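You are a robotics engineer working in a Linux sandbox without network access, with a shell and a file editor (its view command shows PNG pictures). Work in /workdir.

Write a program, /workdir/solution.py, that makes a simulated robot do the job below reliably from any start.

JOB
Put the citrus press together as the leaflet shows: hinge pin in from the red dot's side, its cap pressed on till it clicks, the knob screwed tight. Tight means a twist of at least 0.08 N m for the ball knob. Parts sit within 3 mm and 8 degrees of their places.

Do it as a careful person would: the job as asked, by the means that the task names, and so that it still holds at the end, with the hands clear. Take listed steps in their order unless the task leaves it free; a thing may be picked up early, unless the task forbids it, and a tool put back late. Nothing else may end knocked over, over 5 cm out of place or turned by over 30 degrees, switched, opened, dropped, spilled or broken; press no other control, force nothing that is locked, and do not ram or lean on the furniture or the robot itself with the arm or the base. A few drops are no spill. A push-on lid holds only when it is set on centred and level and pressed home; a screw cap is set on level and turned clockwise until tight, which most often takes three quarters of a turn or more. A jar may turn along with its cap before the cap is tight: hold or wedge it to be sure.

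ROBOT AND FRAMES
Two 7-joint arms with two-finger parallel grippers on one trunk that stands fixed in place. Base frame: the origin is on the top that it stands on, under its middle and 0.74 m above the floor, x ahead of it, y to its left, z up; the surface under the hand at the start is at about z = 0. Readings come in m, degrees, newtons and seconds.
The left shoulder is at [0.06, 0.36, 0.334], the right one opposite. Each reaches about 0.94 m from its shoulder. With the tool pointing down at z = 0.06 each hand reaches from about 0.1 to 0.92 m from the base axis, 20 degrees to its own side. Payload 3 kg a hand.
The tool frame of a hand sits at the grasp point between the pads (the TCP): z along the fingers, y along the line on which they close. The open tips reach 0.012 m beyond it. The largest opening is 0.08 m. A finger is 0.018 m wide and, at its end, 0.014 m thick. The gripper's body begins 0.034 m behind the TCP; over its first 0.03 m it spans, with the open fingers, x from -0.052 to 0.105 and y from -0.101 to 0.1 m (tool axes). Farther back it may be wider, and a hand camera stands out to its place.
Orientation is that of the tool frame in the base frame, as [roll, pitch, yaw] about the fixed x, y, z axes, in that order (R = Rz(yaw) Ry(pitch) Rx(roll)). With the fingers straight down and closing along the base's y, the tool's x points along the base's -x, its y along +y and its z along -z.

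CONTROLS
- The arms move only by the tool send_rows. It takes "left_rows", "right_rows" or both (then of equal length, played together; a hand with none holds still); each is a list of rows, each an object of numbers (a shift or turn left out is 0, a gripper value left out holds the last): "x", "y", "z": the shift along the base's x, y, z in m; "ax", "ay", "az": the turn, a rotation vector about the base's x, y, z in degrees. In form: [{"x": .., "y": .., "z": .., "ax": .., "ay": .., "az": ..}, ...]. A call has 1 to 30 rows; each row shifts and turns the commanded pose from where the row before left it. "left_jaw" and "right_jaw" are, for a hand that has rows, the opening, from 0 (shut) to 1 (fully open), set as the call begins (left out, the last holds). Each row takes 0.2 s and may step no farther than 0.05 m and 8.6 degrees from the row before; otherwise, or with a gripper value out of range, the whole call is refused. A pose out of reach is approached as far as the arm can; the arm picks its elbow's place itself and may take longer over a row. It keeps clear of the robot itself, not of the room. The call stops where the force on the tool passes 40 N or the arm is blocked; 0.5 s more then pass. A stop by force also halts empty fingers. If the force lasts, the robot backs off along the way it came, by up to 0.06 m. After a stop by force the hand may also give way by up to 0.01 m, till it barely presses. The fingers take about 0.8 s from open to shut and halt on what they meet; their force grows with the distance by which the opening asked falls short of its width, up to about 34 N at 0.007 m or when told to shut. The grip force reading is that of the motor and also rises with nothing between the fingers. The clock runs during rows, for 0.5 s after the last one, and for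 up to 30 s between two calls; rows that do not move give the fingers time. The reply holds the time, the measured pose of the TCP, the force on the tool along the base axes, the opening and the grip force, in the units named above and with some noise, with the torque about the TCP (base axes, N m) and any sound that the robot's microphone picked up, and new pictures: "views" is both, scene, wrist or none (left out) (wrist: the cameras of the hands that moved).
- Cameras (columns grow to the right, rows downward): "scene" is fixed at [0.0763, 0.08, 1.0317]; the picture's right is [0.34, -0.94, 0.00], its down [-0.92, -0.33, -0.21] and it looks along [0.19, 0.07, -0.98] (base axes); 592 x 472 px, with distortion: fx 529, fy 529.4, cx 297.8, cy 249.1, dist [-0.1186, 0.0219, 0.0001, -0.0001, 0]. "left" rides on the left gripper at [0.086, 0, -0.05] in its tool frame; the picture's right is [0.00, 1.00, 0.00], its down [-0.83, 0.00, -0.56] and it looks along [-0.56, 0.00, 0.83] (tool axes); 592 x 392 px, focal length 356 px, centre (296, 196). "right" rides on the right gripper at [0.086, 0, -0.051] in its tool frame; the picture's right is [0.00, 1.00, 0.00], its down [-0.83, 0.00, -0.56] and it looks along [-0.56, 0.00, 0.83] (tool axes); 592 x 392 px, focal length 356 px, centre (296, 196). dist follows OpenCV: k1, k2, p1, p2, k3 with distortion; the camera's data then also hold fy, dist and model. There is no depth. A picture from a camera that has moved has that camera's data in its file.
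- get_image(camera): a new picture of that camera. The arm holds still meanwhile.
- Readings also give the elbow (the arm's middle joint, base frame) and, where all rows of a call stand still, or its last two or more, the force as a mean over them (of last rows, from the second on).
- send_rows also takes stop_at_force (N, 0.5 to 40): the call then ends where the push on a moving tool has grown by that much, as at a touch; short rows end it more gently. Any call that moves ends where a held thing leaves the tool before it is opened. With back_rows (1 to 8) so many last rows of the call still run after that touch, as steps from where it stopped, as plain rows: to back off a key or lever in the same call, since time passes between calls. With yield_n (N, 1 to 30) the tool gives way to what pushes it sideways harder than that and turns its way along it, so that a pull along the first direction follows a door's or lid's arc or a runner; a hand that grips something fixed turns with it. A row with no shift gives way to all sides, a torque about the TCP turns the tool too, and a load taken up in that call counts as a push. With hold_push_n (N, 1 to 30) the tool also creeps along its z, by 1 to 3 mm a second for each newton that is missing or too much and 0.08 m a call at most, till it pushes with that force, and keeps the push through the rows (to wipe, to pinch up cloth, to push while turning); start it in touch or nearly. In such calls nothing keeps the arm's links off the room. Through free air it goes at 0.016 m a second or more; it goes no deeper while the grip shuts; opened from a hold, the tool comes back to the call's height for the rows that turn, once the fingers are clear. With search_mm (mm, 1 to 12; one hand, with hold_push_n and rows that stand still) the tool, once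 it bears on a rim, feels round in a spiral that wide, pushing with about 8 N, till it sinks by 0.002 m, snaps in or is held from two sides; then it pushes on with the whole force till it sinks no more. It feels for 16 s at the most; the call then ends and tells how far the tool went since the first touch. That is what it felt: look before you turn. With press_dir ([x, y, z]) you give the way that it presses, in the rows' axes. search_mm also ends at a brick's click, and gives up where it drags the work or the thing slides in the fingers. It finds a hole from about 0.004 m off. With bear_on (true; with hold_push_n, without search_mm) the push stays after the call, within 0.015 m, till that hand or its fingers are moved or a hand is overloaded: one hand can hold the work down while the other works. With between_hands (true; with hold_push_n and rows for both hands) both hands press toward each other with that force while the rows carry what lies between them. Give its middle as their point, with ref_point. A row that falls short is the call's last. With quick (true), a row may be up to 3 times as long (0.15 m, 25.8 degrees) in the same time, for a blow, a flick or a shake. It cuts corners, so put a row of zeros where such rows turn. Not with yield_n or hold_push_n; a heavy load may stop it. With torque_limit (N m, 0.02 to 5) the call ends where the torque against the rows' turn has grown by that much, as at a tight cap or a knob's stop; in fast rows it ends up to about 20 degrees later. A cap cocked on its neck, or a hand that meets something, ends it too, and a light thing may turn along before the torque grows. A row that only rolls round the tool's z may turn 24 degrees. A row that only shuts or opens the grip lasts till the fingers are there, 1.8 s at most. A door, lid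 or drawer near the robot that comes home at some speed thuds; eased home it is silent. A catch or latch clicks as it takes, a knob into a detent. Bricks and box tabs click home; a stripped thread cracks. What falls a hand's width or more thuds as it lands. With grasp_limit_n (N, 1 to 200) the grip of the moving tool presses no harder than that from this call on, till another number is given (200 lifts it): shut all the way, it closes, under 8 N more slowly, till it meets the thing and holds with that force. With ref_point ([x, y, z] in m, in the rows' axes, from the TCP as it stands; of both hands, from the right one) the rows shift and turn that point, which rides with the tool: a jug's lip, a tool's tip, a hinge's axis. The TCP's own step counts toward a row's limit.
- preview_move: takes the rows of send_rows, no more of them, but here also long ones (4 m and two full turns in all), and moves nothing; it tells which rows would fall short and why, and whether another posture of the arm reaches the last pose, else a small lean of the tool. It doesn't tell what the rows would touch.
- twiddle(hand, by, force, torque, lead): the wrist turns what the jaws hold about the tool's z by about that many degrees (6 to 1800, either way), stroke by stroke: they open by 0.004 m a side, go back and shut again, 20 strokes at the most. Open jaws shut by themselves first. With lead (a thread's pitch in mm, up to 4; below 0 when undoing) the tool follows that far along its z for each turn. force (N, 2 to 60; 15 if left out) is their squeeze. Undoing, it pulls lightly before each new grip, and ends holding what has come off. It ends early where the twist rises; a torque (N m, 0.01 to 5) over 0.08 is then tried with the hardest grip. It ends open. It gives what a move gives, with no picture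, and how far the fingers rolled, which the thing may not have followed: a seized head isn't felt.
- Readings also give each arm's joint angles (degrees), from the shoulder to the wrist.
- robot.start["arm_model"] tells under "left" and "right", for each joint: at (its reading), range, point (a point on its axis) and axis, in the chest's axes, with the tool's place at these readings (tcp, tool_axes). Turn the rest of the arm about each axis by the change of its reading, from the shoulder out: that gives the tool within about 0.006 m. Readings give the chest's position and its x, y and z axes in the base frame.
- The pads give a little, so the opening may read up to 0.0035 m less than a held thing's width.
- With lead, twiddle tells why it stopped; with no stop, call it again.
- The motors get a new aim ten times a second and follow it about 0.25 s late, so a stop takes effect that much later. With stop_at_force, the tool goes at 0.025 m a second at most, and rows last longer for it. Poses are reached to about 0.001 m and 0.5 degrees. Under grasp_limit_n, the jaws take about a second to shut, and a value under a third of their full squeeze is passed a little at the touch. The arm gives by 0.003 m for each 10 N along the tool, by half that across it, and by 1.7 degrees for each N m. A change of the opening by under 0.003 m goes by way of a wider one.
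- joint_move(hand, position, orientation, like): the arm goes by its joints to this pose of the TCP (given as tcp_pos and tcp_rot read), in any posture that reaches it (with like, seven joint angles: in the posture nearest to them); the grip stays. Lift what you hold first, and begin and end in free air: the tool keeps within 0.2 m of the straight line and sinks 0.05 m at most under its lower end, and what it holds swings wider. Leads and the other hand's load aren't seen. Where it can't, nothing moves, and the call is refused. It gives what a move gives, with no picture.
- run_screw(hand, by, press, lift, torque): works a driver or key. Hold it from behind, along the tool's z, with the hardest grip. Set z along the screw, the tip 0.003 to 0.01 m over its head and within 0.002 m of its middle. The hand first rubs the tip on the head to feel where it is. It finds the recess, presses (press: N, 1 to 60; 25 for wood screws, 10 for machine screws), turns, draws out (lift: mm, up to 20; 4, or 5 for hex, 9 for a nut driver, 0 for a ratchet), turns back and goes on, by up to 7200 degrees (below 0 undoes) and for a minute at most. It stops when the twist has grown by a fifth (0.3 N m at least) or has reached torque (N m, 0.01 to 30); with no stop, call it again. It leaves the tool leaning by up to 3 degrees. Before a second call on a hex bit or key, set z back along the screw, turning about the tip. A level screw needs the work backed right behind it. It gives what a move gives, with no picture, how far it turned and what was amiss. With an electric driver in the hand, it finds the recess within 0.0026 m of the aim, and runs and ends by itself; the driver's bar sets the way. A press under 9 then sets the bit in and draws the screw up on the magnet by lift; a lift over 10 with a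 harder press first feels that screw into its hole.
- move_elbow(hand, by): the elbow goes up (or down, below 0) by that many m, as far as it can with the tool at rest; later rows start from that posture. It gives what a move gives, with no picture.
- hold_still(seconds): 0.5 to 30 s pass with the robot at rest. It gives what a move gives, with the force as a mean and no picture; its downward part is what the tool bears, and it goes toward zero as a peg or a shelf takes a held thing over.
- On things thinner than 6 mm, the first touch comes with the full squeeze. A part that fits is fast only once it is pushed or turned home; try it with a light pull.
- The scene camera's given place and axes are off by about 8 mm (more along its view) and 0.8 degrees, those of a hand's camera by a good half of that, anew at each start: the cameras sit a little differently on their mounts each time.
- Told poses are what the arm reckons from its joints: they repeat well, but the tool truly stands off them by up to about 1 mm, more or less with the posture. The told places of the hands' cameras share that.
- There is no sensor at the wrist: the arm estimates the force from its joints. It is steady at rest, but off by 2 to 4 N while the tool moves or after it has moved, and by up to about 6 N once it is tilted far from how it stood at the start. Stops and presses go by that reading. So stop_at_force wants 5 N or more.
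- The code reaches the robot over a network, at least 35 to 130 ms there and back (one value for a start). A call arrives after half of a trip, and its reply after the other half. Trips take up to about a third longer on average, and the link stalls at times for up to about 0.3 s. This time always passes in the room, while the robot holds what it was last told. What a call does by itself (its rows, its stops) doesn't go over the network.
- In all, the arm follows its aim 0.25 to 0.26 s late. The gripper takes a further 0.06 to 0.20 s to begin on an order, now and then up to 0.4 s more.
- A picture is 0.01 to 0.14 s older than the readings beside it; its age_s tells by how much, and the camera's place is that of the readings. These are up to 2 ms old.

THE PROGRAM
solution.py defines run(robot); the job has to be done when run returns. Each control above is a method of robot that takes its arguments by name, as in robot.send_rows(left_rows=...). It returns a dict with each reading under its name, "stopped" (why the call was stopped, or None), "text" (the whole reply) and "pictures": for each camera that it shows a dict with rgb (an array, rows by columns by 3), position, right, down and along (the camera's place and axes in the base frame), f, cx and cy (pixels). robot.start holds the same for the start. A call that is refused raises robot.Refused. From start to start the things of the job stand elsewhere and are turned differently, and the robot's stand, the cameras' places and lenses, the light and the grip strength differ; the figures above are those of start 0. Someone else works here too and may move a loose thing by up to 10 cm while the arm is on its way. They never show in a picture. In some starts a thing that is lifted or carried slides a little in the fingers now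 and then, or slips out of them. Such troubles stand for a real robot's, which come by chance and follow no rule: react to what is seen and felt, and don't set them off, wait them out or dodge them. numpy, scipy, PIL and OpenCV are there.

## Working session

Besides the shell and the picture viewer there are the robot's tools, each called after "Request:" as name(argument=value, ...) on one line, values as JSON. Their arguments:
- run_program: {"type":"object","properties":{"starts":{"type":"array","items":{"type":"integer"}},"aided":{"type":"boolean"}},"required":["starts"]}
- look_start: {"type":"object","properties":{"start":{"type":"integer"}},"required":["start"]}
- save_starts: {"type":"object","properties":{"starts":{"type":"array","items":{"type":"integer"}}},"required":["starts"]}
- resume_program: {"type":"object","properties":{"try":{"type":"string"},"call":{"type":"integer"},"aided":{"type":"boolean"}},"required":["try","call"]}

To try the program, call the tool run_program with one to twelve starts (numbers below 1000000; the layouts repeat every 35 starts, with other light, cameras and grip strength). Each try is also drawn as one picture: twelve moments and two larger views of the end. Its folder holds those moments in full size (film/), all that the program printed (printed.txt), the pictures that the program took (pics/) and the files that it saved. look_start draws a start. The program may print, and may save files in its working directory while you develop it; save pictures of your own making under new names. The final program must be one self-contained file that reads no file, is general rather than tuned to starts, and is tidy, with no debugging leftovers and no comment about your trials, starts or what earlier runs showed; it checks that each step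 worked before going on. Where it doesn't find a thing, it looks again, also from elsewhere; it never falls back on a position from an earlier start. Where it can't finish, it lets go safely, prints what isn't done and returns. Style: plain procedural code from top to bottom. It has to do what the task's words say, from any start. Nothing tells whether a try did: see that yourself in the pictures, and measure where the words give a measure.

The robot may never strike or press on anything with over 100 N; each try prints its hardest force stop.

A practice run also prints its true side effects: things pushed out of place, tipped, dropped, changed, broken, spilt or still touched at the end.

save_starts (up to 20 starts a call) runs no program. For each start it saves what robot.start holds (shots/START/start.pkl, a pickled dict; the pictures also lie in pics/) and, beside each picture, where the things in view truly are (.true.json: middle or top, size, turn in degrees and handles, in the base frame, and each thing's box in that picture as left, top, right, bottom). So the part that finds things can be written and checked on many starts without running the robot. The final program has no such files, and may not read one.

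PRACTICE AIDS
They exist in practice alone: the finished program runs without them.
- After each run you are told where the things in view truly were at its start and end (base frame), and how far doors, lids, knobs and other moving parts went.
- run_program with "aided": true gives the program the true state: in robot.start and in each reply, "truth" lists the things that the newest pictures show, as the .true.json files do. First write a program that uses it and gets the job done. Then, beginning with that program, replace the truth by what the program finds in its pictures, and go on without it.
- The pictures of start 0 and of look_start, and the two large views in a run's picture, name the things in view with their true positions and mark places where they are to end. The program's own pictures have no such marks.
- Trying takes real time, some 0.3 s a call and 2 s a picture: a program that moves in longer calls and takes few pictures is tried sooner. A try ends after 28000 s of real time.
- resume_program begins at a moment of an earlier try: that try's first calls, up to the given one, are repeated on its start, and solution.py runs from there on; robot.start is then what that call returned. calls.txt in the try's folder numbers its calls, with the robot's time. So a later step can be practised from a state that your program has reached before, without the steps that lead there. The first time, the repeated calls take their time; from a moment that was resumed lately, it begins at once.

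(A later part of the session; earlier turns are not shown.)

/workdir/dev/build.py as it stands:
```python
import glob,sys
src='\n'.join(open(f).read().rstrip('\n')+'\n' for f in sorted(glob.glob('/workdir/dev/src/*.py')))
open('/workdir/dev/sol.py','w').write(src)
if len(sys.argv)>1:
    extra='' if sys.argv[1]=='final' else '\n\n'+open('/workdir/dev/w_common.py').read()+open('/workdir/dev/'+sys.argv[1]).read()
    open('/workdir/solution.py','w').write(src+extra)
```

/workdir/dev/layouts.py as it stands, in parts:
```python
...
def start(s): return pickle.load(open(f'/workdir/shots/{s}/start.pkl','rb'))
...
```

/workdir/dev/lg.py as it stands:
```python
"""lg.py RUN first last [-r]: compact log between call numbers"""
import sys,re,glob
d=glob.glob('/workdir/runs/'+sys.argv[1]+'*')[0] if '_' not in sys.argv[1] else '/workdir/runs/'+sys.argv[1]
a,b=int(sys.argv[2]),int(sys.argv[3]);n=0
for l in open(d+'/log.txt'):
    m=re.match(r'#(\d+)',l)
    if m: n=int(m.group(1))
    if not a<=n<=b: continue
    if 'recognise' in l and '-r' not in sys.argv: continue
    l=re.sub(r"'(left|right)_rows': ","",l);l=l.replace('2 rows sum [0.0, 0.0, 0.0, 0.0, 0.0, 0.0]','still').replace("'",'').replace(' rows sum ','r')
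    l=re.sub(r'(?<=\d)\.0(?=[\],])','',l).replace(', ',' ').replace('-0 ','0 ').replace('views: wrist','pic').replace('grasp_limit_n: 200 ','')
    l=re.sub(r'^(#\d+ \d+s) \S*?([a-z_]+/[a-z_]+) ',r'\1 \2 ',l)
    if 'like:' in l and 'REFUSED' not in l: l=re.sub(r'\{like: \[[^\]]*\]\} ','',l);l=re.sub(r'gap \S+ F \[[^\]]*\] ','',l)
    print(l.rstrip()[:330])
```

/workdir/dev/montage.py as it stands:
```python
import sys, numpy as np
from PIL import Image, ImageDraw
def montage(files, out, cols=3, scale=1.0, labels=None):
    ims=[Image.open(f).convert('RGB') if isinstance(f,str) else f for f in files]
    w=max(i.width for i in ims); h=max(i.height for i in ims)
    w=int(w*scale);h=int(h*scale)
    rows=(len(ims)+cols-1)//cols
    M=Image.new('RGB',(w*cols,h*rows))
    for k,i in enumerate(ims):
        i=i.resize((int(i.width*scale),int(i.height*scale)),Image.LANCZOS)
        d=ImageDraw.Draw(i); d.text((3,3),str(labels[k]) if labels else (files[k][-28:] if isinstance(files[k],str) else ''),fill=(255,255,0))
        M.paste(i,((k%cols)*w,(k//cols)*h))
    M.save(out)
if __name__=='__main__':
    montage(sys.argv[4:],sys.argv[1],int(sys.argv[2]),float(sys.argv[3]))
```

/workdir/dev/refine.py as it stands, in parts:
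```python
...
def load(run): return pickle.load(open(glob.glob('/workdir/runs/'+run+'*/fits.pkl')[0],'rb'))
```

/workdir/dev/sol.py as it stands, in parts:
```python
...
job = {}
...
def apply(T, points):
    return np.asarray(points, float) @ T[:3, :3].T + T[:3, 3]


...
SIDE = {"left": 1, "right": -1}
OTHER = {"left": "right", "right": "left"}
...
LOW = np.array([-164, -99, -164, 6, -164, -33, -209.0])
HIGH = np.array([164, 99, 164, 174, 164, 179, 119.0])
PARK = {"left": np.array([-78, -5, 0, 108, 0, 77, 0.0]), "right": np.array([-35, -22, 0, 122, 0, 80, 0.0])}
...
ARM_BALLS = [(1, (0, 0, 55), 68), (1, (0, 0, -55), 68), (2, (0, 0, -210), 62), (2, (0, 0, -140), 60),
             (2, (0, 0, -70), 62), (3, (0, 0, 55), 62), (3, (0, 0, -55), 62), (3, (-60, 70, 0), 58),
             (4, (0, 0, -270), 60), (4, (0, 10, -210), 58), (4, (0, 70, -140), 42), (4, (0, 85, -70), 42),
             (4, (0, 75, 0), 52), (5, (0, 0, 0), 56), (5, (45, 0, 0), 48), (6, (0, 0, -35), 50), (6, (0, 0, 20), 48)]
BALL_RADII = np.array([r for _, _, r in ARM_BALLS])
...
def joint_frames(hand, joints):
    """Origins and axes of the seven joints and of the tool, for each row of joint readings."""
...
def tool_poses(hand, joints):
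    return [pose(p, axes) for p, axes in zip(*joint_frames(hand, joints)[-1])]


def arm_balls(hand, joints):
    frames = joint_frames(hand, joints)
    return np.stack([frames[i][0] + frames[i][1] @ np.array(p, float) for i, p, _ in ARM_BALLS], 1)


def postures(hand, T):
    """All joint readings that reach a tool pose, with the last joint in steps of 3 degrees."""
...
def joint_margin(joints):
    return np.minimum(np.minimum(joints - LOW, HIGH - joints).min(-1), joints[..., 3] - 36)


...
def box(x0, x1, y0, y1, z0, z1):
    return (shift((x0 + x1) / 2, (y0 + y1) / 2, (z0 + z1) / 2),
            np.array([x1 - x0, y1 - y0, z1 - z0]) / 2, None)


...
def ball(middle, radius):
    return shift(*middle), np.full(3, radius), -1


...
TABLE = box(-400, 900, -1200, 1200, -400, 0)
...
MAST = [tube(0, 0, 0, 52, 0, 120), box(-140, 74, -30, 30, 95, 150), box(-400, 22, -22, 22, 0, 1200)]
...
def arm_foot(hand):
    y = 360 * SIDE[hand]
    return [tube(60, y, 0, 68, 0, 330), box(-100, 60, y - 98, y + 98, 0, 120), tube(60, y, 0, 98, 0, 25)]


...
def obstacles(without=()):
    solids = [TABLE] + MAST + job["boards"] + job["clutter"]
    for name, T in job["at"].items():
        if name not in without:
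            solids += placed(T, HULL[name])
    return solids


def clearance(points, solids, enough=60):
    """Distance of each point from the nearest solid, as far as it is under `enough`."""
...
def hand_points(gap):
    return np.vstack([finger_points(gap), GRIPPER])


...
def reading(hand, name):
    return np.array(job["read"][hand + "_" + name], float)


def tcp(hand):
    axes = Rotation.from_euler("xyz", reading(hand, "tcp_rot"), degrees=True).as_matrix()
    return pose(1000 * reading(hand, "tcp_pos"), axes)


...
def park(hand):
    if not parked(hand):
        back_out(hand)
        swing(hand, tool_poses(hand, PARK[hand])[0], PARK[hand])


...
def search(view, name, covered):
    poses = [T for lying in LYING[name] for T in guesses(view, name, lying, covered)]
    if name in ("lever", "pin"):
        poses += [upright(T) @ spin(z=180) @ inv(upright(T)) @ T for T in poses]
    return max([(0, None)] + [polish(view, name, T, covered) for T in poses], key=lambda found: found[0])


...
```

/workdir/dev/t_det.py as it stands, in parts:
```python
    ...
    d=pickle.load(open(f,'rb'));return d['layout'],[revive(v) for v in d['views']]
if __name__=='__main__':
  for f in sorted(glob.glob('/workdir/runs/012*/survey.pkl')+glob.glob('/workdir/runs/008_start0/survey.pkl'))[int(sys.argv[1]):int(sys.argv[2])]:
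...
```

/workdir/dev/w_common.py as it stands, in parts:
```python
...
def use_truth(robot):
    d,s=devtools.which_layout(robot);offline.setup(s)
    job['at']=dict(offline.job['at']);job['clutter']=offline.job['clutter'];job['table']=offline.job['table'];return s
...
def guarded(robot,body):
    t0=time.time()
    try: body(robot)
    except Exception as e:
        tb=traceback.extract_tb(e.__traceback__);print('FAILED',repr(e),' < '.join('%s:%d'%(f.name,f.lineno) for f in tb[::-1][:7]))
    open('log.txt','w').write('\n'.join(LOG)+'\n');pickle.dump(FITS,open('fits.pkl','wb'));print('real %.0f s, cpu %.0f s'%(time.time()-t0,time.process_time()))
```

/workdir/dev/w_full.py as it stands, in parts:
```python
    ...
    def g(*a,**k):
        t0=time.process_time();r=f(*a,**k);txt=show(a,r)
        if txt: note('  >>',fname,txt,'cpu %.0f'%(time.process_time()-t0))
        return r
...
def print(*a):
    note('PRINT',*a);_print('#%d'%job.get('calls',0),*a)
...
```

View /workdir/dev/m1.png

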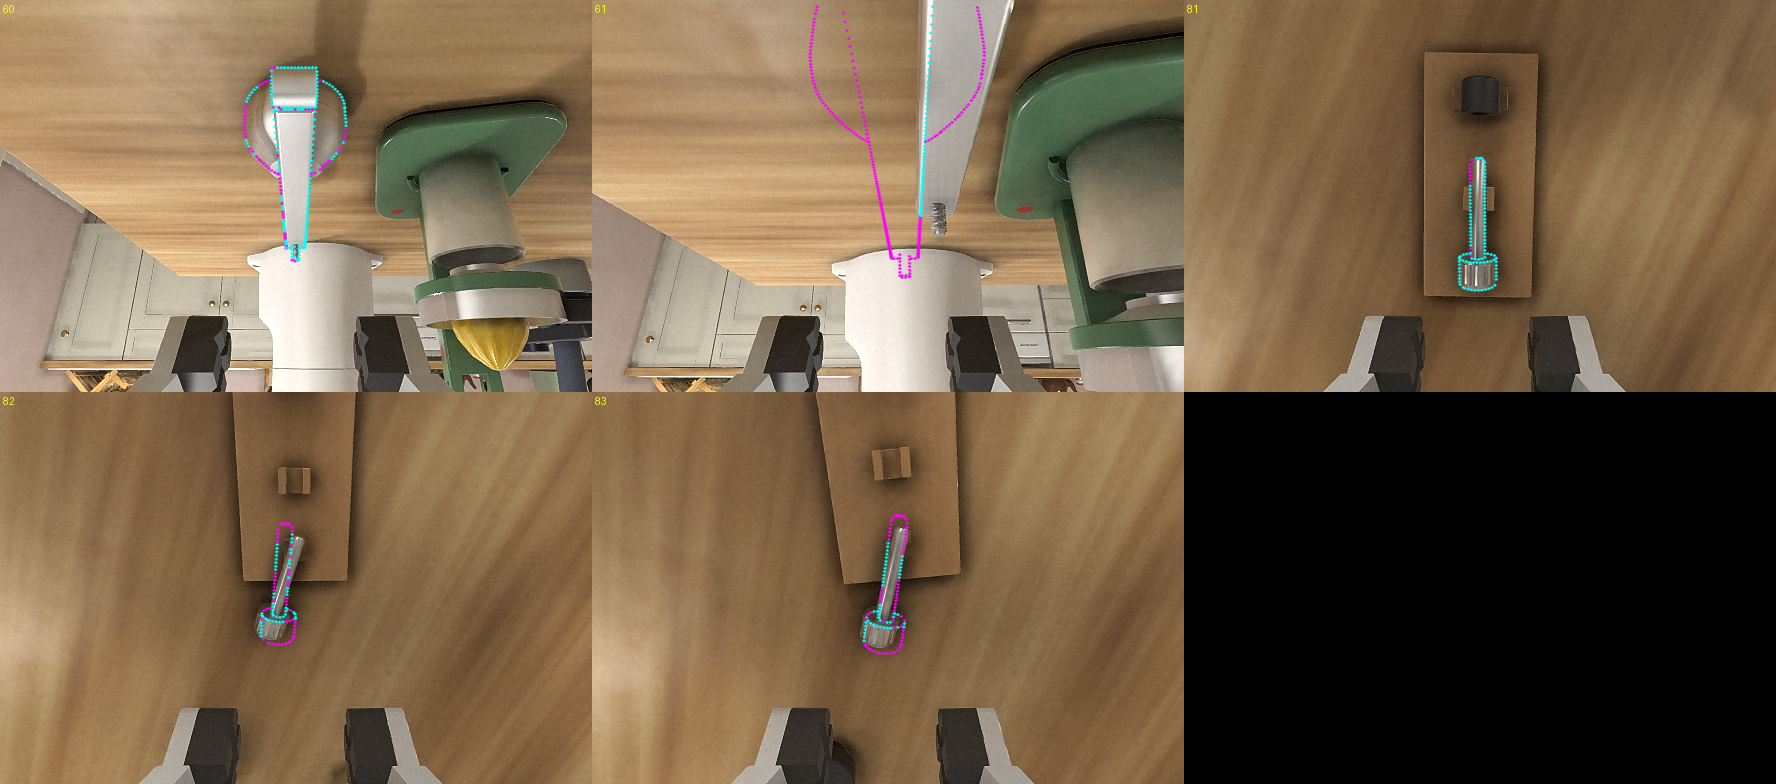

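```bash
cd /workdir/dev && cat > t_self.py <<'EOF'
from sol import *
def report(hand,j,g=30):
    j=np.array(j,float);T=tool_poses(hand,j)[0];P=apply(T,hand_points(g));B=arm_balls(hand,j)[0]
    o=OTHER[hand];out={}
    out['hand-mast']=clearance(P,MAST,200).min();out['hand-ownfoot']=clearance(P,arm_foot(hand),200).min();out['hand-otherfoot']=clearance(P,arm_foot(o),200).min()
    oa=[ball(m,r) for m,r in zip(arm_balls(o,PARK[o])[0],BALL_RADII)]
    out['hand-other']=clearance(P,oa,200).min()
    d=np.linalg.norm(P[:,None]-B[:8],axis=2)-BALL_RADII[:8];out['hand-own%d'%d.min(0).argmin()]=d.min()
    for n,s,k in(('mast',MAST,2),('ownfoot',arm_foot(hand),8),('otherfoot',arm_foot(o),2),('other',oa,2),('table',[TABLE],2)):
        d=clearance(B[k:],s,300)-BALL_RADII[k:];out['arm%d-%s'%(k+d.argmin(),n)]=d.min()
    d=np.linalg.norm(B[10:,None]-B[None,:4],axis=2)-BALL_RADII[10:,None]-BALL_RADII[:4];i,k=np.unravel_index(d.argmin(),d.shape);out['arm%d-own%d'%(10+i,k)]=d.min()
    print(hand,j.round(0).tolist(),T[:3,3].round(0).tolist(),{k:round(v) for k,v in out.items() if v<70})
if __name__=='__main__':
  for h,j in [('left',[-110,56,108,162,-54,90,38]),('left',[-127,80,87,163,-67,98,51]),('left',[-31,-11,74,158,-11,81,30]),('left',[-49,-2,107,158,-21,78,21]),('right',[7,18,66,106,-54,120,20]),('right',[1,-6,73,141,-83,130,10]),('right',[-13,6,58,160,-44,35,-128]),('right',[-47,13,90,163,-72,39,-190]),('right',[26,77,62,82,-21,44,100])]: report(h,j)
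EOF
python3 t_self.py; python3 lg.py 031_start6 120 127 | grep plan; grep -n "joint" ../runs/031_start1/pics/*.json | head -2; python3 - <<'EOF'
import pickle,sys
sys.path.insert(0,'/workdir/dev')
from sol import *
from t_self import report
T=tool_poses('right',np.array([26,77,62,82,-21,44,100.]))[0];T[:3,3]=(200.9,383.1,103.9)
J=postures('right',T);J=J[abs(J-[26,77,62,82,-21,44,100]).max(1).argsort()[:5]]
for j in J: report('right',j,74)
EOF
```

```text
left [-110.0, 56.0, 108.0, 162.0, -54.0, 90.0, 38.0] [301.0, 380.0, 170.0] {'hand-own1': 61}
left [-127.0, 80.0, 87.0, 163.0, -67.0, 98.0, 51.0] [261.0, 424.0, 108.0] {}
left [-31.0, -11.0, 74.0, 158.0, -11.0, 81.0, 30.0] [242.0, 286.0, 163.0] {'hand-own1': 68}
left [-49.0, -2.0, 107.0, 158.0, -21.0, 78.0, 21.0] [222.0, 237.0, 141.0] {}
right [7.0, 18.0, 66.0, 106.0, -54.0, 120.0, 20.0] [389.0, -14.0, 394.0] {}
right [1.0, -6.0, 73.0, 141.0, -83.0, 130.0, 10.0] [343.0, -105.0, 469.0] {'arm12-mast': 67}
right [-13.0, 6.0, 58.0, 160.0, -44.0, 35.0, -128.0] [295.0, -140.0, 79.0] {'arm11-own0': 61}
right [-47.0, 13.0, 90.0, 163.0, -72.0, 39.0, -190.0] [295.0, -145.0, 87.0] {'arm11-own0': 15}
right [26.0, 77.0, 62.0, 82.0, -21.0, 44.0, 100.0] [231.0, 366.0, 94.0] {'hand-otherfoot': 66}
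right [30.0, 76.0, 62.0, 81.0, -20.0, 43.0, 102.0] [201.0, 383.0, 104.0] {'hand-otherfoot': 35, 'hand-other': 55, 'arm12-other': 54}
right [28.0, 79.0, 65.0, 81.0, -26.0, 44.0, 105.0] [201.0, 383.0, 104.0] {'hand-otherfoot': 35, 'hand-other': 55, 'arm12-other': 59}
right [31.0, 73.0, 59.0, 81.0, -14.0, 42.0, 99.0] [201.0, 383.0, 104.0] {'hand-otherfoot': 35, 'hand-other': 55, 'arm12-other': 49}
right [27.0, 83.0, 68.0, 80.0, -32.0, 45.0, 108.0] [201.0, 383.0, 104.0] {'hand-otherfoot': 35, 'hand-other': 55, 'arm12-other': 64}
right [33.0, 71.0, 55.0, 82.0, -9.0, 41.0, 96.0] [201.0, 383.0, 104.0] {'hand-otherfoot': 35, 'hand-other': 55, 'arm12-other': 45}
```

```bash
cd /workdir/dev && python3 - <<'EOF'
import re,glob,numpy as np
J=[];R=[]
for f in glob.glob('/workdir/runs/*/log.txt'):
    for l in open(f):
        m=re.search(r' J \[([^\]]*)\]',l)
        if m: J.append([float(x) for x in m.group(1).split(',')])
        if l.startswith('REFUSED'): R.append((f.split('/')[-2],l.split(' ',2)[2][:150].strip()))
J=np.array(J);print(len(J),J.min(0),J.max(0))
print(np.unique(J[J[:,3]>158],axis=0)[-25:].astype(int).tolist());print(np.unique(J[J[:,5]>116],axis=0).astype(int).tolist())
for r in sorted(set(R)): print(r)
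EOF
python3 - <<'EOF'
import pickle
d=pickle.load(open('/workdir/shots/0/start.pkl','rb'))
print([j['range'] for j in d['arm_model']['left']['joints']] if 'joints' in d['arm_model']['left'] else d['arm_model']['left'])
EOF
```

```text
1441 [-110.  -67.  -85.   47.  -72.   -4. -198.] [142.  77. 143. 167. 138. 120. 103.]
[[-50, -22, 19, 159, 25, 54, -140], [-48, -2, 106, 159, -21, 78, 20], [-48, -1, 106, 159, -21, 78, 21], [-48, 11, 92, 160, -68, 41, -103], [-48, 33, 100, 164, -59, 38, -104], [-47, -1, 106, 159, -21, 78, 21], [-46, -1, 104, 159, -22, 78, 21], [-34, -2, 14, 162, -16, 34, -23], [-30, -11, 74, 159, -11, 81, 30], [-23, -28, 3, 159, 13, 67, 18], [-20, -26, -2, 159, 5, 59, -69], [-13, 6, 58, 160, -44, 35, -128], [-9, -22, 38, 159, 0, 83, 38], [-5, -28, -6, 160, -6, 63, -6], [8, -30, -18, 160, -12, 64, -1], [21, -7, -18, 162, 50, 30, 10], [23, -5, -19, 165, 103, 14, 16], [24, -10, -23, 160, -4, 44, 6], [33, -6, -21, 167, 138, -4, 46], [49, -26, 12, 166, -22, 93, -120], [56, -36, -72, 164, -71, 33, -130], [78, -21, -4, 159, -7, 57, -192], [82, -38, -42, 160, -42, 82, -20], [84, -29, -21, 159, -18, 64, -13], [95, -43, -55, 160, -46, 71, -193]]
[[7, 18, 66, 106, -54, 120, 20]]
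('009_start2', "right {'like': [66.0, 39.0, 10.0, 85.0, -20.0, 46.0, 45.0]} from [60.0, 17.0, 8.0, 85.0, -33.0, 44.0, 26.0]")
('009_start5', "right {'like': [-10.0, 34.0, 89.0, 135.0, -52.0, 40.0, -156.0]} from [5.0, 10.0, 49.0, 128.0, -17.0, 72.0, -65.0]")
('010_start5', "right {'like': [-10.0, 34.0, 89.0, 135.0, -52.0, 40.0, -156.0]} from [-7.0, 29.0, 81.0, 134.0, -45.0, 46.0, -138.0]")
('010_start5', "right {'like': [-10.0, 34.0, 89.0, 135.0, -52.0, 40.0, -156.0]} from [5.0, 10.0, 49.0, 128.0, -17.0, 72.0, -65.0]")
('011_start2', "right {'like': [65.0, 35.0, 10.0, 85.0, -23.0, 46.0, 41.0]} from [60.0, 17.0, 8.0, 85.0, -33.0, 44.0, 26.0]")
('011_start2', "right {'like': [65.0, 35.0, 10.0, 85.0, -23.0, 46.0, 41.0]} from [62.0, 30.0, 11.0, 85.0, -26.0, 45.0, 38.0]")
('011_start2', "right {'like': [66.0, 39.0, 10.0, 85.0, -20.0, 46.0, 45.0]} from [60.0, 17.0, 8.0, 85.0, -33.0, 44.0, 26.0]")
('011_start2', "right {'like': [66.0, 39.0, 10.0, 85.0, -20.0, 46.0, 45.0]} from [62.0, 30.0, 11.0, 85.0, -26.0, 45.0, 38.0]")
('012_start4', "right {'like': [42.0, 58.0, 51.0, 69.0, -57.0, 63.0, 57.0]} from [40.0, 35.0, 44.0, 70.0, -66.0, 59.0, 37.0]")
('013_start4', "right {'like': [42.0, 58.0, 51.0, 69.0, -57.0, 63.0, 57.0]} from [40.0, 35.0, 44.0, 70.0, -66.0, 59.0, 37.0]")
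('013_start4', "right {'like': [42.0, 58.0, 51.0, 69.0, -57.0, 63.0, 57.0]} from [44.0, 51.0, 45.0, 70.0, -55.0, 60.0, 52.0]")
('031_start2', "left {'like': [-127.0, 80.0, 87.0, 163.0, -67.0, 98.0, 51.0]} from [-110.0, 56.0, 108.0, 162.0, -54.0, 90.0, 38.0]")
('031_start2', "left {'like': [-127.0, 80.0, 87.0, 163.0, -67.0, 98.0, 51.0]} from [-110.0, 56.0, 108.0, 162.0, -55.0, 90.0, 38.0]")
('031_start6', "right {'like': [1.0, -6.0, 73.0, 141.0, -83.0, 130.0, 10.0]} from [7.0, 18.0, 66.0, 106.0, -54.0, 120.0, 20.0]")
('031_start7', "right {'like': [-47.0, 13.0, 90.0, 163.0, -72.0, 39.0, -190.0]} from [-13.0, 6.0, 58.0, 160.0, -44.0, 35.0, -128.0]")
{'at': [-9.72, -14.02, -0.36, 131.75, -0.25, 62.3, -9.86], 'range': [[-164.0, 164.0], [-99.0, 99.0], [-164.0, 164.0], [6.0, 174.0], [-164.0, 164.0], [-33.0, 179.0], [-209.0, 119.0]], 'point': [[0.06, 0.36, 0.0], [0.06, 0.36, 0.0], [-0.0154, 0.3471, 0.3066], [0.0634, 0.3611, 0.3266], [0.4358, 0.4271, 0.2209], [0.4358, 0.4271, 0.2209], [0.5224, 0.4425, 0.1139]], 'axis': [[0.0, 0.0, -1.0], [-0.1688, 0.9857, 0.0], [0.2388, 0.0409, -0.9702], [-0.1748, 0.9846, -0.0015], [-0.8716, -0.154, 0.4654], [-0.1728, 0.985, 0.0023], [0.001, -0.0022, 1.0]], 'slides': [False, False, False, False, False, False, False], 'tcp': [0.5223, 0.4427, 0.0139], 'tool_axes': [[-1.0, -0.0015, 0.001], [-0.0015, 1.0, 0.0022], [-0.001, 0.0022, -1.0]]}
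```

```bash
cd /workdir/dev && cat > w_self.py <<'EOF'
def body(robot):
    job.clear();job.update(robot=robot,read=robot.start,heard='',held=None,holder=None,mounted=['stand'])
    s=use_truth(robot);job['boards']=offline.job['boards'];job['clutter']=[box(230,800,-900,0,0,135)]
    job['sent']={h:tcp(h) for h in SIDE};job['trail']={h:[] for h in SIDE}
    k=[0,1,2,3,4,5,6,7,8,9,10,11].index(s);rng=np.random.default_rng(s);mode=['fold','fold','cross'][k%3];hand=['left','right'][k%2]
    for h in SIDE: park(h)
    solids=[x for x in obstacles() if not any(x is m for m in MAST)]+[box(-900,-330,-1500,1500,0,1500)];P=hand_points(80)[::3];data=[]
    def roomy(J):
        o,A=joint_frames(hand,J)[-1];H=o[:,None]+P@A.transpose(0,2,1)
        return (clearance(H,solids,40).min(1)>25)&((clearance(arm_balls(hand,J)[:,2:],solids,130)-BALL_RADII[2:]).min(1)>25)&(joint_margin(J)>4)
    t0=time.time();target=None
    while len(data)<520 and time.time()-t0<620:
        cur=reading(hand,'joint angles')
        if target is None or abs(target-cur).max()<10 or stuck>3:
            J=rng.uniform(LOW+5,HIGH-5,(3000,7));J[:,4]=rng.uniform(-130,130,3000)
            if mode=='fold': J[:,3]=rng.uniform(135,170,3000);J[:,5]=rng.uniform(-10,150,3000)
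            o,A=joint_frames(hand,J)[-1];ok=(A[:,2,2]<0.3)&(o[:,0]>0)&(joint_frames(hand,J)[3][0][:,2]>330)
            if mode=='cross': ok&=(np.hypot(o[:,0]-60,o[:,1]+360*SIDE[hand])<260)|(np.hypot(o[:,0],o[:,1])<170)
            J=J[ok];J=J[roomy(J)] if len(J) else J
            if not len(J): continue
            target=J[rng.choice(np.argsort(np.linalg.norm(J-cur,axis=1))[:8])];stuck=0
        d=target-cur;d*=min(1,(22 if not stuck else 22/2**stuck)/abs(d).max())
        J=cur+d+rng.normal(0,1.5 if stuck else 4,(30,7));J=J[roomy(J)&roomy((J+cur)/2)]
        if not len(J): target=None;continue
        T=tool_poses(hand,J[0])[0]
        try:
            job['read']=robot.joint_move(hand=hand,position=(T[:3,3]/1000).tolist(),orientation=Rotation.from_matrix(T[:3,:3]).as_euler('xyz',degrees=True).tolist(),like=J[0].tolist());r=job['read']['stopped'] or ''
            if stuck: stuck+=1
        except robot.Refused as e: r='REF '+str(e);stuck+=1
        data.append((hand,cur,J[0],r,reading(hand,'joint angles'),reading(OTHER[hand],'joint angles')))
    pickle.dump(data,open('self.pkl','wb'));print(mode,hand,len(data),sum(bool(d[3]) for d in data),set(d[3] for d in data))
def run(robot): guarded(robot,body)
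EOF
python3 build.py w_self.py
```

```text
(no output)
```

Request:
run_program(starts=[0,1,2,3,4,5,6,7], aided=true)

```text
start 0: the program ran to its end; ended at 565 s after 392 calls; force stops 0; side effects: none; picture: runs/032_start0/film.png
truly, at the start (base frame, m): green press stand middle [0.421, 0.112, 0.08], turned 90.0 degrees; juice cup middle [0.227, 0.379, 0.031], turned 143.0 degrees; juice funnel middle [0.22, 0.114, 0.016], turned 100.0 degrees; reamer cone middle [0.428, -0.009, 0.018], turned -164.0 degrees; press lever middle [0.375, 0.338, 0.031], turned 25.0 degrees; hinge pin middle [0.295, -0.073, 0.02], turned -64.0 degrees; pin cap middle [0.282, -0.023, 0.02], turned 82.0 degrees; ball knob middle [0.185, -0.04, 0.015], turned -127.0 degrees; citrus press leaflet middle [0.623, 0.084, 0.133], turned -89.0 degrees; pin rest middle [0.29, -0.056, 0.01], turned -75.0 degrees; hexagon drive nut middle [0.41, -0.25, 0.007], turned -80.0 degrees
truly, at the end (base frame, m): green press stand middle [0.421, 0.112, 0.08], turned 90.0 degrees; juice cup middle [0.227, 0.379, 0.031], turned 143.0 degrees; juice funnel middle [0.22, 0.114, 0.016], turned 100.0 degrees; reamer cone middle [0.428, -0.009, 0.018], turned -164.0 degrees; press lever middle [0.375, 0.338, 0.031], turned 25.0 degrees; hinge pin middle [0.295, -0.073, 0.02], turned -64.0 degrees; pin cap middle [0.282, -0.023, 0.02], turned 82.0 degrees; ball knob middle [0.185, -0.04, 0.015], turned -127.0 degrees; mill spindle middle [0.455, -0.516, 0.027], turned -90.0 degrees
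fold left 388 19 {'', 'REF it found no way there; nothing moved'}
real 630 s, cpu 71 s

start 1: the program ran to its end; ended at 615 s after 503 calls; force stops 0; side effects: none; picture: runs/032_start1/film.png
truly, at the start (base frame, m): green press stand middle [0.399, 0.197, 0.08], turned -74.0 degrees; juice cup middle [0.184, 0.393, 0.031], turned 179.0 degrees; juice funnel middle [0.415, 0.34, 0.016], turned 95.0 degrees; reamer cone middle [0.217, 0.05, 0.018], turned -27.0 degrees; press lever middle [0.279, 0.391, 0.031], turned 9.0 degrees; hinge pin middle [0.364, -0.006, 0.02], turned -57.0 degrees; pin cap middle [0.345, 0.043, 0.02], turned 89.0 degrees; ball knob middle [0.261, 0.2, 0.015], turned 12.0 degrees; salt mill leaflet middle [0.622, -0.363, 0.133], turned -91.0 degrees; mill spindle middle [0.455, -0.416, 0.027], turned -90.0 degrees; spindle rest middle [0.455, -0.457, 0.014], turned -90.0 degrees; brass band middle [0.43, -0.235, 0.004], turned -90.0 degrees; citrus press leaflet middle [0.622, 0.243, 0.133], turned -90.0 degrees; hexagon drive nut middle [0.41, -0.15, 0.007], turned -80.0 degrees; mill foot middle [0.34, -0.33, 0.015], turned -90.0 degrees; mill head middle [0.335, -0.435, 0.019], turned -90.0 degrees
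truly, at the end (base frame, m): green press stand middle [0.399, 0.197, 0.08], turned -74.0 degrees; juice cup middle [0.184, 0.393, 0.031], turned 179.0 degrees; juice funnel middle [0.415, 0.34, 0.016], turned 95.0 degrees; reamer cone middle [0.217, 0.05, 0.018], turned -27.0 degrees; press lever middle [0.279, 0.391, 0.031], turned 9.0 degrees; hinge pin middle [0.364, -0.006, 0.02], turned -57.0 degrees; pin cap middle [0.345, 0.043, 0.02], turned 89.0 degrees; ball knob middle [0.261, 0.2, 0.015], turned 12.0 degrees
fold right 499 1 {'', 'REF it found no way there; nothing moved'}
real 629 s, cpu 11 s

start 2: the program ran to its end; ended at 485 s after 525 calls; force stops 0; side effects: none; picture: runs/032_start2/film.png
truly, at the start (base frame, m): green press stand middle [0.365, 0.42, 0.08], turned -107.0 degrees; juice cup middle [0.221, 0.41, 0.031], turned -139.0 degrees; juice funnel middle [0.316, 0.653, 0.016], turned 171.0 degrees; press lever middle [0.107, 0.651, 0.031], turned -67.0 degrees; hinge pin middle [0.309, 0.218, 0.02], turned -84.0 degrees; pin cap middle [0.314, 0.27, 0.02], turned 62.0 degrees; ball knob middle [0.122, 0.493, 0.015], turned 177.0 degrees; salt mill leaflet middle [0.574, -0.16, 0.133], turned -90.0 degrees; hexagon drive nut middle [0.36, 0.05, 0.007], turned -80.0 degrees; brass band middle [0.38, -0.035, 0.004], turned -90.0 degrees; citrus press leaflet middle [0.572, 0.438, 0.133], turned -89.0 degrees; pin rest middle [0.311, 0.236, 0.01], turned -96.0 degrees; guide bush middle [0.27, 0.05, 0.009], turned -90.0 degrees; burr ring middle [0.285, -0.03, 0.014], turned -55.0 degrees
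truly, at the end (base frame, m): green press stand middle [0.365, 0.42, 0.08], turned -107.0 degrees; juice cup middle [0.221, 0.41, 0.031], turned -139.0 degrees; juice funnel middle [0.316, 0.653, 0.016], turned 171.0 degrees; press lever middle [0.107, 0.651, 0.031], turned -67.0 degrees; hinge pin middle [0.309, 0.218, 0.02], turned -84.0 degrees; pin cap middle [0.314, 0.27, 0.02], turned 62.0 degrees; ball knob middle [0.122, 0.493, 0.015], turned 177.0 degrees
cross left 520 154 {'', 'REF it found no way there; nothing moved', 'stopped (left hand): the arm was blocked (arm near the other arm); the commanded pose is now the measured one'}
real 514 s, cpu 8 s

start 3: the program ran to its end; ended at 574 s after 391 calls; force stops 0; side effects: none; picture: runs/032_start3/film.png
truly, at the start (base frame, m): green press stand middle [0.312, 0.269, 0.08], turned 101.0 degrees; juice cup middle [0.19, 0.416, 0.031], turned -58.0 degrees; juice funnel middle [0.348, 0.484, 0.016], turned -18.0 degrees; reamer cone middle [0.16, 0.152, 0.018], turned -87.0 degrees; press lever middle [0.36, 0.385, 0.031], turned -90.0 degrees; hinge pin middle [0.319, 0.048, 0.02], turned -58.0 degrees; pin cap middle [0.3, 0.097, 0.02], turned 88.0 degrees; ball knob middle [0.477, 0.21, 0.015], turned 97.0 degrees; citrus press leaflet middle [0.624, 0.313, 0.133], turned -93.0 degrees; pin rest middle [0.312, 0.065, 0.01], turned -69.0 degrees; hexagon drive nut middle [0.41, -0.1, 0.007], turned -80.0 degrees; guide bush middle [0.32, -0.1, 0.009], turned -90.0 degrees; brass band middle [0.43, -0.185, 0.004], turned -90.0 degrees
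truly, at the end (base frame, m): green press stand middle [0.312, 0.269, 0.08], turned 101.0 degrees; juice funnel middle [0.348, 0.484, 0.016], turned -18.0 degrees; reamer cone middle [0.16, 0.152, 0.018], turned -87.0 degrees; press lever middle [0.36, 0.385, 0.031], turned -90.0 degrees; hinge pin middle [0.319, 0.048, 0.02], turned -58.0 degrees; pin cap middle [0.3, 0.097, 0.02], turned 88.0 degrees; ball knob middle [0.477, 0.21, 0.015], turned 97.0 degrees
fold right 386 12 {'', 'REF it found no way there; nothing moved'}
real 630 s, cpu 54 s

start 4: the program ran to its end; ended at 546 s after 422 calls; force stops 0; side effects: none; picture: runs/032_start4/film.png
truly, at the start (base frame, m): green press stand middle [0.381, 0.451, 0.08], turned -86.0 degrees; juice cup middle [0.372, 0.721, 0.031], turned -9.0 degrees; juice funnel middle [0.416, 0.605, 0.016], turned 124.0 degrees; reamer cone middle [0.228, 0.374, 0.018], turned 130.0 degrees; press lever middle [0.179, 0.62, 0.031], turned 143.0 degrees; hinge pin middle [0.437, 0.22, 0.02], turned -71.0 degrees; pin cap middle [0.43, 0.272, 0.02], turned 75.0 degrees; ball knob middle [0.262, 0.271, 0.015], turned 125.0 degrees; citrus press leaflet middle [0.599, 0.469, 0.133], turned -90.0 degrees; salt mill leaflet middle [0.624, -0.11, 0.133], turned -90.0 degrees; brass band middle [0.43, 0.015, 0.004], turned -90.0 degrees; hexagon drive nut middle [0.41, 0.1, 0.007], turned -80.0 degrees; burr ring middle [0.335, 0.02, 0.014], turned -55.0 degrees; mill foot middle [0.34, -0.08, 0.015], turned -90.0 degrees; guide bush middle [0.32, 0.1, 0.009], turned -90.0 degrees; mill spindle middle [0.455, -0.166, 0.027], turned -90.0 degrees
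truly, at the end (base frame, m): green press stand middle [0.382, 0.449, 0.08], turned -88.0 degrees; juice cup middle [0.372, 0.721, 0.031], turned -9.0 degrees; juice funnel middle [0.416, 0.605, 0.016], turned 124.0 degrees; reamer cone middle [0.228, 0.374, 0.018], turned 130.0 degrees; press lever middle [0.179, 0.62, 0.031], turned 143.0 degrees; hinge pin middle [0.437, 0.22, 0.02], turned -71.0 degrees; pin cap middle [0.43, 0.272, 0.02], turned 75.0 degrees; ball knob middle [0.262, 0.271, 0.015], turned 125.0 degrees; citrus press leaflet middle [0.599, 0.469, 0.133], turned -90.0 degrees; pin rest middle [0.435, 0.238, 0.01], turned -82.0 degrees; hexagon drive nut middle [0.41, 0.1, 0.007], turned -80.0 degrees
fold left 418 12 {'', 'REF it found no way there; nothing moved'}
real 631 s, cpu 57 s

start 5: the program ran to its end; ended at 440 s after 526 calls; force stops 0; side effects: none; picture: runs/032_start5/film.png
truly, at the start (base frame, m): green press stand middle [0.159, 0.153, 0.08], turned 92.0 degrees; juice cup middle [0.024, 0.19, 0.031], turned -62.0 degrees; juice funnel middle [0.379, 0.13, 0.016], turned -106.0 degrees; reamer cone middle [0.404, -0.04, 0.018], turned -86.0 degrees; press lever middle [0.314, 0.326, 0.031], turned 49.0 degrees; hinge pin middle [0.29, -0.034, 0.02], turned -107.0 degrees; pin cap middle [0.314, 0.012, 0.02], turned 39.0 degrees; ball knob middle [0.385, -0.2, 0.015], turned -77.0 degrees; citrus press leaflet middle [0.559, 0.202, 0.133], turned -89.0 degrees; pin rest middle [0.298, -0.018, 0.01], turned -118.0 degrees
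truly, at the end (base frame, m): green press stand middle [0.159, 0.153, 0.08], turned 92.0 degrees; juice cup middle [0.024, 0.19, 0.031], turned -62.0 degrees; juice funnel middle [0.379, 0.13, 0.016], turned -106.0 degrees; reamer cone middle [0.404, -0.04, 0.018], turned -86.0 degrees; press lever middle [0.314, 0.326, 0.031], turned 49.0 degrees; hinge pin middle [0.29, -0.034, 0.02], turned -107.0 degrees; pin cap middle [0.314, 0.012, 0.02], turned 39.0 degrees; ball knob middle [0.385, -0.2, 0.015], turned -77.0 degrees; pin rest middle [0.298, -0.018, 0.01], turned -118.0 degrees; hexagon drive nut middle [0.36, -0.25, 0.007], turned -80.0 degrees; citrus press leaflet middle [0.559, 0.202, 0.133], turned -89.0 degrees
cross right 520 168 {'', 'REF it found no way there; nothing moved'}
real 482 s, cpu 10 s

start 6: the program ran to its end; ended at 549 s after 334 calls; force stops 0; side effects: none; picture: runs/032_start6/film.png
truly, at the start (base frame, m): green press stand middle [0.234, 0.119, 0.08], turned -80.0 degrees; juice cup middle [0.223, 0.319, 0.031], turned 180.0 degrees; juice funnel middle [0.326, 0.368, 0.016], turned 173.0 degrees; reamer cone middle [0.375, 0.077, 0.018], turned -92.0 degrees; press lever middle [0.366, 0.258, 0.031], turned -95.0 degrees; hinge pin middle [0.336, -0.098, 0.02], turned -81.0 degrees; pin cap middle [0.338, -0.046, 0.02], turned 65.0 degrees; ball knob middle [0.393, 0.161, 0.015], turned -160.0 degrees; citrus press leaflet middle [0.592, 0.087, 0.133], turned -89.0 degrees; pin rest middle [0.337, -0.08, 0.01], turned -92.0 degrees
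truly, at the end (base frame, m): green press stand middle [0.234, 0.119, 0.08], turned -80.0 degrees; juice cup middle [0.223, 0.319, 0.031], turned 180.0 degrees; juice funnel middle [0.326, 0.368, 0.016], turned 173.0 degrees; reamer cone middle [0.375, 0.077, 0.018], turned -92.0 degrees; press lever middle [0.366, 0.258, 0.031], turned -95.0 degrees; hinge pin middle [0.336, -0.098, 0.02], turned -81.0 degrees; pin cap middle [0.338, -0.046, 0.02], turned 65.0 degrees; ball knob middle [0.393, 0.161, 0.015], turned -160.0 degrees; mill spindle middle [0.455, -0.516, 0.027], turned -90.0 degrees
fold left 329 17 {'', 'REF it found no way there; nothing moved'}
real 631 s, cpu 79 s

start 7: the program ran to its end; ended at 555 s after 376 calls; force stops 0; side effects: none; picture: runs/032_start7/film.png
truly, at the start (base frame, m): green press stand middle [0.37, 0.081, 0.08], turned -93.0 degrees; juice cup middle [0.186, 0.336, 0.031], turned 91.0 degrees; juice funnel middle [0.349, 0.353, 0.016], turned 16.0 degrees; reamer cone middle [0.198, -0.067, 0.018], turned -114.0 degrees; press lever middle [0.303, 0.236, 0.031], turned -85.0 degrees; hinge pin middle [0.362, -0.091, 0.02], turned -90.0 degrees; pin cap middle [0.372, -0.04, 0.02], turned 56.0 degrees; ball knob middle [0.085, 0.182, 0.015], turned -47.0 degrees; salt mill leaflet middle [0.574, -0.46, 0.133], turned -90.0 degrees; citrus press leaflet middle [0.565, 0.173, 0.133], turned -91.0 degrees; brass band middle [0.38, -0.335, 0.004], turned -90.0 degrees; mill spindle middle [0.405, -0.516, 0.027], turned -90.0 degrees; hexagon drive nut middle [0.36, -0.25, 0.007], turned -80.0 degrees; spindle rest middle [0.405, -0.557, 0.014], turned -90.0 degrees; burr ring middle [0.285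, -0.33, 0.014], turned -55.0 degrees; mill foot middle [0.29, -0.43, 0.015], turned -90.0 degrees
truly, at the end (base frame, m): green press stand middle [0.37, 0.081, 0.08], turned -93.0 degrees; juice cup middle [0.186, 0.336, 0.031], turned 91.0 degrees; juice funnel middle [0.349, 0.353, 0.016], turned 16.0 degrees; reamer cone middle [0.198, -0.067, 0.018], turned -114.0 degrees; press lever middle [0.303, 0.236, 0.031], turned -85.0 degrees; hinge pin middle [0.362, -0.091, 0.02], turned -90.0 degrees; pin cap middle [0.372, -0.04, 0.02], turned 56.0 degrees; ball knob middle [0.085, 0.182, 0.015], turned -47.0 degrees
fold right 373 11 {'', 'REF it found no way there; nothing moved'}
real 626 s, cpu 64 s
```

```bash
cd /workdir/dev && cat > t_self2.py <<'EOF'
from sol import *
import pickle,glob
D=[d for f in sorted(glob.glob('/workdir/runs/032_*/self.pkl')) for d in pickle.load(open(f,'rb'))]
HP=hand_points(80)
def dists(hand,j,oj):
    j=np.array(j,float);T=tool_poses(hand,j)[0];P=apply(T,HP);B=arm_balls(hand,j)[0]
    o=OTHER[hand];out={}
    out['hand-mast']=(clearance(P,MAST,200).min(),'');out['hand-ownfoot']=(clearance(P,arm_foot(hand),200).min(),'');out['hand-ofoot']=(clearance(P,arm_foot(o),200).min(),'')
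    OB=arm_balls(o,oj)[0]
    d=np.linalg.norm(P[:,None]-OB,axis=2)-BALL_RADII;out['hand-other']=(d.min(),d.min(0).argmin())
    d=np.linalg.norm(P[:,None]-B[:8],axis=2)-BALL_RADII[:8];out['hand-upper']=(d.min(),d.min(0).argmin())
    d=np.linalg.norm(P[:,None]-B[8:13],axis=2)-BALL_RADII[8:13];out['hand-fore']=(d.min(),(8+d.min(0).argmin(),HP[d.min(1).argmin()].round().tolist()))
    for n,s,k in(('mast',MAST,2),('ownfoot',arm_foot(hand),8),('ofoot',arm_foot(o),2)):
        d=clearance(B[k:],s,300)-BALL_RADII[k:];out['arm-'+n]=(d.min(),k+d.argmin())
    d=np.linalg.norm(B[:,None]-OB,axis=2)-BALL_RADII[:,None]-BALL_RADII;out['arm-other']=(d.min(),np.unravel_index(d.argmin(),d.shape))
    d=np.linalg.norm(B[10:,None]-B[None,:4],axis=2)-BALL_RADII[10:,None]-BALL_RADII[:4];i,k=np.unravel_index(d.argmin(),d.shape);out['arm-own']=(d.min(),(10+i,k))
    return out
if __name__=='__main__':
    good=[dists(d[0],d[4],d[5]) for d in D if not d[3]];bad=[(d,dists(d[0],d[2],d[5])) for d in D if d[3]]
    print(len(good),len(bad))
    for k in good[0]: print(k,np.sort([g[k][0] for g in good])[[0,2,5,10,20,50]].round().tolist())
    un=[(d,b) for d,b in bad if min(v[0]+15*(k=='hand-fore') for k,v in b.items())>22];print(len(un))
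    for d,b in un[::2]: print(d[0][0],d[2].round().astype(int).tolist(),'step %d'%abs(d[2]-d[1]).max(),{k:(round(v[0]),np.array(v[1][0] if k=='hand-fore' else v[1]).tolist()) for k,v in b.items() if v[0]<55})
EOF
python3 t_self2.py | cut -c1-200
```

```text
3039 394
hand-mast [-1.0, -1.0, -1.0, -1.0, -1.0, -1.0]
hand-ownfoot [8.0, 18.0, 29.0, 37.0, 43.0, 64.0]
hand-ofoot [12.0, 22.0, 42.0, 49.0, 69.0, 88.0]
hand-other [-4.0, -1.0, 2.0, 4.0, 11.0, 19.0]
hand-upper [5.0, 7.0, 10.0, 15.0, 23.0, 33.0]
hand-fore [-31.0, -8.0, -1.0, 6.0, 14.0, 14.0]
arm-mast [-61.0, -61.0, -61.0, -57.0, -57.0, -46.0]
arm-ownfoot [25.0, 41.0, 49.0, 56.0, 64.0, 88.0]
arm-ofoot [62.0, 65.0, 75.0, 94.0, 112.0, 153.0]
arm-other [5.0, 10.0, 15.0, 19.0, 28.0, 46.0]
arm-own [-18.0, -8.0, -4.0, 3.0, 14.0, 35.0]
23
l [-32, -75, 3, 154, -71, 75, -2] step 20 {'hand-fore': (31, 12)}
l [-137, 74, 113, 164, -81, 123, -58] step 24 {'hand-fore': (31, 12)}
l [-119, 34, 94, 163, -64, 131, -6] step 11 {'hand-upper': (34, 1), 'hand-fore': (30, 12)}
l [-134, 0, 110, 165, -73, 110, -6] step 14 {'hand-fore': (30, 12)}
l [-80, 54, 85, 144, -4, 141, -13] step 11 {'hand-upper': (22, 1), 'hand-fore': (30, 12)}
l [-13, 16, 87, 120, 87, 51, 11] step 13 {'hand-other': (32, 0), 'hand-fore': (31, 12)}
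l [-17, 15, 101, 122, 21, 20, 84] step 10 {'hand-other': (33, 0), 'hand-fore': (14, 12)}
l [54, 53, 57, 57, -95, 87, -179] step 4 {'hand-other': (45, 0), 'hand-fore': (30, 12), 'arm-other': (28, [15, 3])}
l [52, 30, 16, 77, 39, 132, -101] step 4 {'hand-other': (29, 0), 'hand-fore': (30, 12)}
r [-32, -65, 4, 134, 18, 29, 60] step 23 {'hand-fore': (31, 12)}
r [-29, 12, 117, 126, 65, 19, -78] step 27 {'hand-other': (29, 2), 'hand-fore': (14, 12), 'arm-mast': (33, 11)}
r [-91, 71, 101, 145, -6, 132, -138] step 2 {'hand-upper': (24, 0), 'hand-fore': (31, 12)}
```

```bash
cd /workdir/dev && ls ../runs/031_start3/pics | sed -n 5,14p; cat > t_self3.py <<'EOF'
from t_self2 import *
import sol
A=np.array([d[4] for d in D if not d[3] and d[4][3]>158]);H=[d[0][0] for d in D if not d[3] and d[4][3]>158]
print('accepted J4>162:',[(h,a[2:6].round().astype(int).tolist()) for h,a in zip(H,A) if a[3]>162 and abs(a[4])>40 and abs(a[2])>50][::3])
print('refused:',[(d[0][0],d[2][1:6].round().astype(int).tolist(),round(dists(d[0],d[2],d[5])['arm-own'][0]),round(dists(d[0],d[2],d[5])['hand-upper'][0])) for d in D if d[3] and d[2][3]>155 and dists(d[0],d[2],d[5])['hand-upper'][0]>15])
print('J2 min accepted',np.sort([d[4][1] for d in D if not d[3]])[:30:3])
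# where do hand points come closest to the other arm's shoulder: signed by link frames
def near(hand,j,oj,extra):
    T=tool_poses(hand,j)[0];P=apply(T,HP);F=joint_frames(OTHER[hand],oj)
    B=np.array([F[i][0][0]+F[i][1][0]@np.array(p,float) for i,p,r in extra]);R=np.array([r for *_,r in extra]);own=arm_balls(hand,j)[0]
    return min((np.linalg.norm(P[:,None]-B,axis=2)-R).min(),(np.linalg.norm(own[:,None]-B,axis=2)-R-BALL_RADII[:,None]).min())
C=[d for d in D if np.hypot(*(tool_poses(d[0],d[2])[0][:2,3]-(60,-360*SIDE[d[0]])))<420]
j1=np.array([30,76,62,81,-20,43,102.])
for name,extra in [('old',ARM_BALLS),('new',ARM_BALLS+[(0,(0,-30,-85),62),(1,(0,-85,30),62),(1,(0,0,62),68),(1,(0,0,-62),68)]),('sym',ARM_BALLS+[(0,(0,0,-150),80),(0,(0,0,-75),85),(1,(0,0,62),68),(1,(0,0,-62),68)])]:
    g=np.array([near(d[0],d[4],d[5],extra) for d in C if not d[3]]);b=np.array([near(d[0],d[2],d[5],extra) for d in C if d[3]])
    print(name,'good',np.percentile(g,[0,2,5,10]).round(),'bad',np.percentile(b,[50,80,90,95,98,100]).round(),'case1',round(near('right',j1,PARK['left'],extra)))
EOF
python3 t_self3.py
```

```text
000_scene.json
000_scene.png
008_right.json
008_right.png
011_right.json
011_right.png
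017_left.json
017_left.png
020_left.json
020_left.png
accepted J4>162: [('l', [110, 163, -63, 80]), ('l', [137, 165, -42, 69]), ('l', [109, 163, 70, 37]), ('l', [60, 162, -55, 8]), ('r', [-138, 163, -52, 12]), ('l', [58, 163, 77, 78]), ('l', [56, 168, 102, 119]), ('l', [92, 170, 54, 81]), ('l', [72, 166, 73, 39]), ('l', [62, 165, 93, 23]), ('r', [57, 162, -125, 10]), ('l', [-59, 163, -54, 114]), ('l', [-89, 163, 41, 46]), ('l', [-126, 169, 77, 102]), ('l', [-143, 165, 57, 25]), ('l', [-148, 167, 41, 28]), ('l', [-94, 168, 59, 48]), ('l', [-87, 163, 46, 20]), ('r', [134, 164, 54, 42]), ('r', [102, 164, 50, 22]), ('r', [132, 168, 43, 63]), ('r', [151, 166, 62, 66]), ('r', [128, 170, -57, 25]), ('r', [124, 166, -75, 17])]
refused: [('l', [47, 111, 164, -111, 30], 94, 152), ('l', [61, 100, 162, -99, 12], 104, 158), ('l', [74, 113, 164, -81, 123], 95, 69), ('l', [79, 105, 169, -59, 74], 66, 66), ('l', [34, 94, 163, -64, 131], 97, 34), ('l', [61, 109, 163, -104, 110], 100, 157), ('l', [0, 110, 165, -73, 110], 89, 71), ('l', [24, 124, 161, -30, 114], 116, 20), ('l', [85, 113, 162, 38, 130], 59, 17), ('l', [7, 67, 161, 17, 53], 108, 122), ('l', [18, 72, 160, -3, 46], 116, 143), ('l', [4, 51, 168, -59, 1], 82, 151), ('r', [5, -51, 159, 5, 111], 132, 24), ('r', [-67, 8, 156, -67, 58], 95, 229), ('l', [-4, 73, 164, -99, 2], 88, 135), ('r', [-20, 48, 160, -45, 67], 67, 133), ('r', [-21, 40, 156, -52, 63], 82, 166), ('r', [39, 114, 156, -63, 91], 69, 111), ('r', [38, 61, 158, -125, 17], 74, 162), ('r', [32, 67, 156, -116, 20], 66, 178), ('r', [35, 62, 157, -117, 18], 68, 172), ('r', [38, 70, 160, -114, 29], 45, 169), ('r', [39, 66, 159, -113, 27], 50, 171), ('r', [41, 62, 157, -116, 19], 68, 176), ('r', [39, 60, 159, -117, 20], 58, 163), ('r', [18, 51, 161, -114, 11], 56, 151), ('r',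 [16, 64, 161, -99, 17], 28, 160), ('r', [18, 60, 165, -94, 18], 11, 148), ('r', [3, 72, 162, -79, 36], 17, 168), ('r', [2, 68, 155, -84, 35], 54, 206), ('l', [-20, 95, 168, -78, 71], 67, 92), ('l', [-7, -11, 164, 3, 104], 129, 23), ('l', [79, -146, 160, 129, 35], 69, 196), ('r', [72, 119, 165, -80, 14], 13, 165), ('r', [73, 122, 167, -75, 16], 6, 159)]
J2 min accepted [-88.  -84.4 -81.4 -80.7 -80.4 -79.6 -78.7 -77.9 -77.6 -77. ]
old good [-4.  6. 14. 22.] bad [  0.  94. 180. 256. 292. 331.] case1 48
new good [-6.  6. 14. 21.] bad [ -1.  92. 177. 249. 278. 331.] case1 19
sym good [-6.  5. 14. 21.] bad [ -0.  92. 176. 238. 263. 331.] case1 23
```

```bash
cd /workdir/dev && cat > t_self4.py <<'EOF'
from t_self2 import *
import json
from PIL import Image
from montage import montage
ims=[]
for run in ['032_start0','032_start4','032_start1','032_start3']:
    d=pickle.load(open('/workdir/runs/%s/self.pkl'%run,'rb'));fs=sorted(glob.glob('/workdir/runs/%s/film/*'%run));print(fs[-3:]) if run=='032_start0' else 0
for s in (1,5,9,21):
    st=pickle.load(open('/workdir/shots/%d/start.pkl'%s,'rb'));p=st['pictures']['scene'];im=np.ascontiguousarray(p['rgb']).astype(np.uint8)
    R=np.array([p['right'],p['down'],p['along']]);c=np.array(p['position'])*1e3
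    for h in SIDE:
        for i,(b,r) in enumerate(zip(arm_balls(h,np.array(st[h+'_joint angles']))[0],BALL_RADII)):
            q=R@(b-c);x=q[:2]/q[2];x*=1-0.1186*(x@x)+0.0219*(x@x)**2
            cv2.circle(im,tuple((x*p['f']+[p['cx'],p['cy']]).astype(int).tolist()),int(r/q[2]*p['f']),(255,0,0) if i in(10,11,12) else (0,160,255),1)
    ims.append(Image.fromarray(im))
montage(ims,'m1.png',2,1,['1','5','9','21'])
EOF
python3 t_self4.py
```

```text
['/workdir/runs/032_start0/film/09_361s.png', '/workdir/runs/032_start0/film/10_497s.png', '/workdir/runs/032_start0/film/11_565s.png']
```

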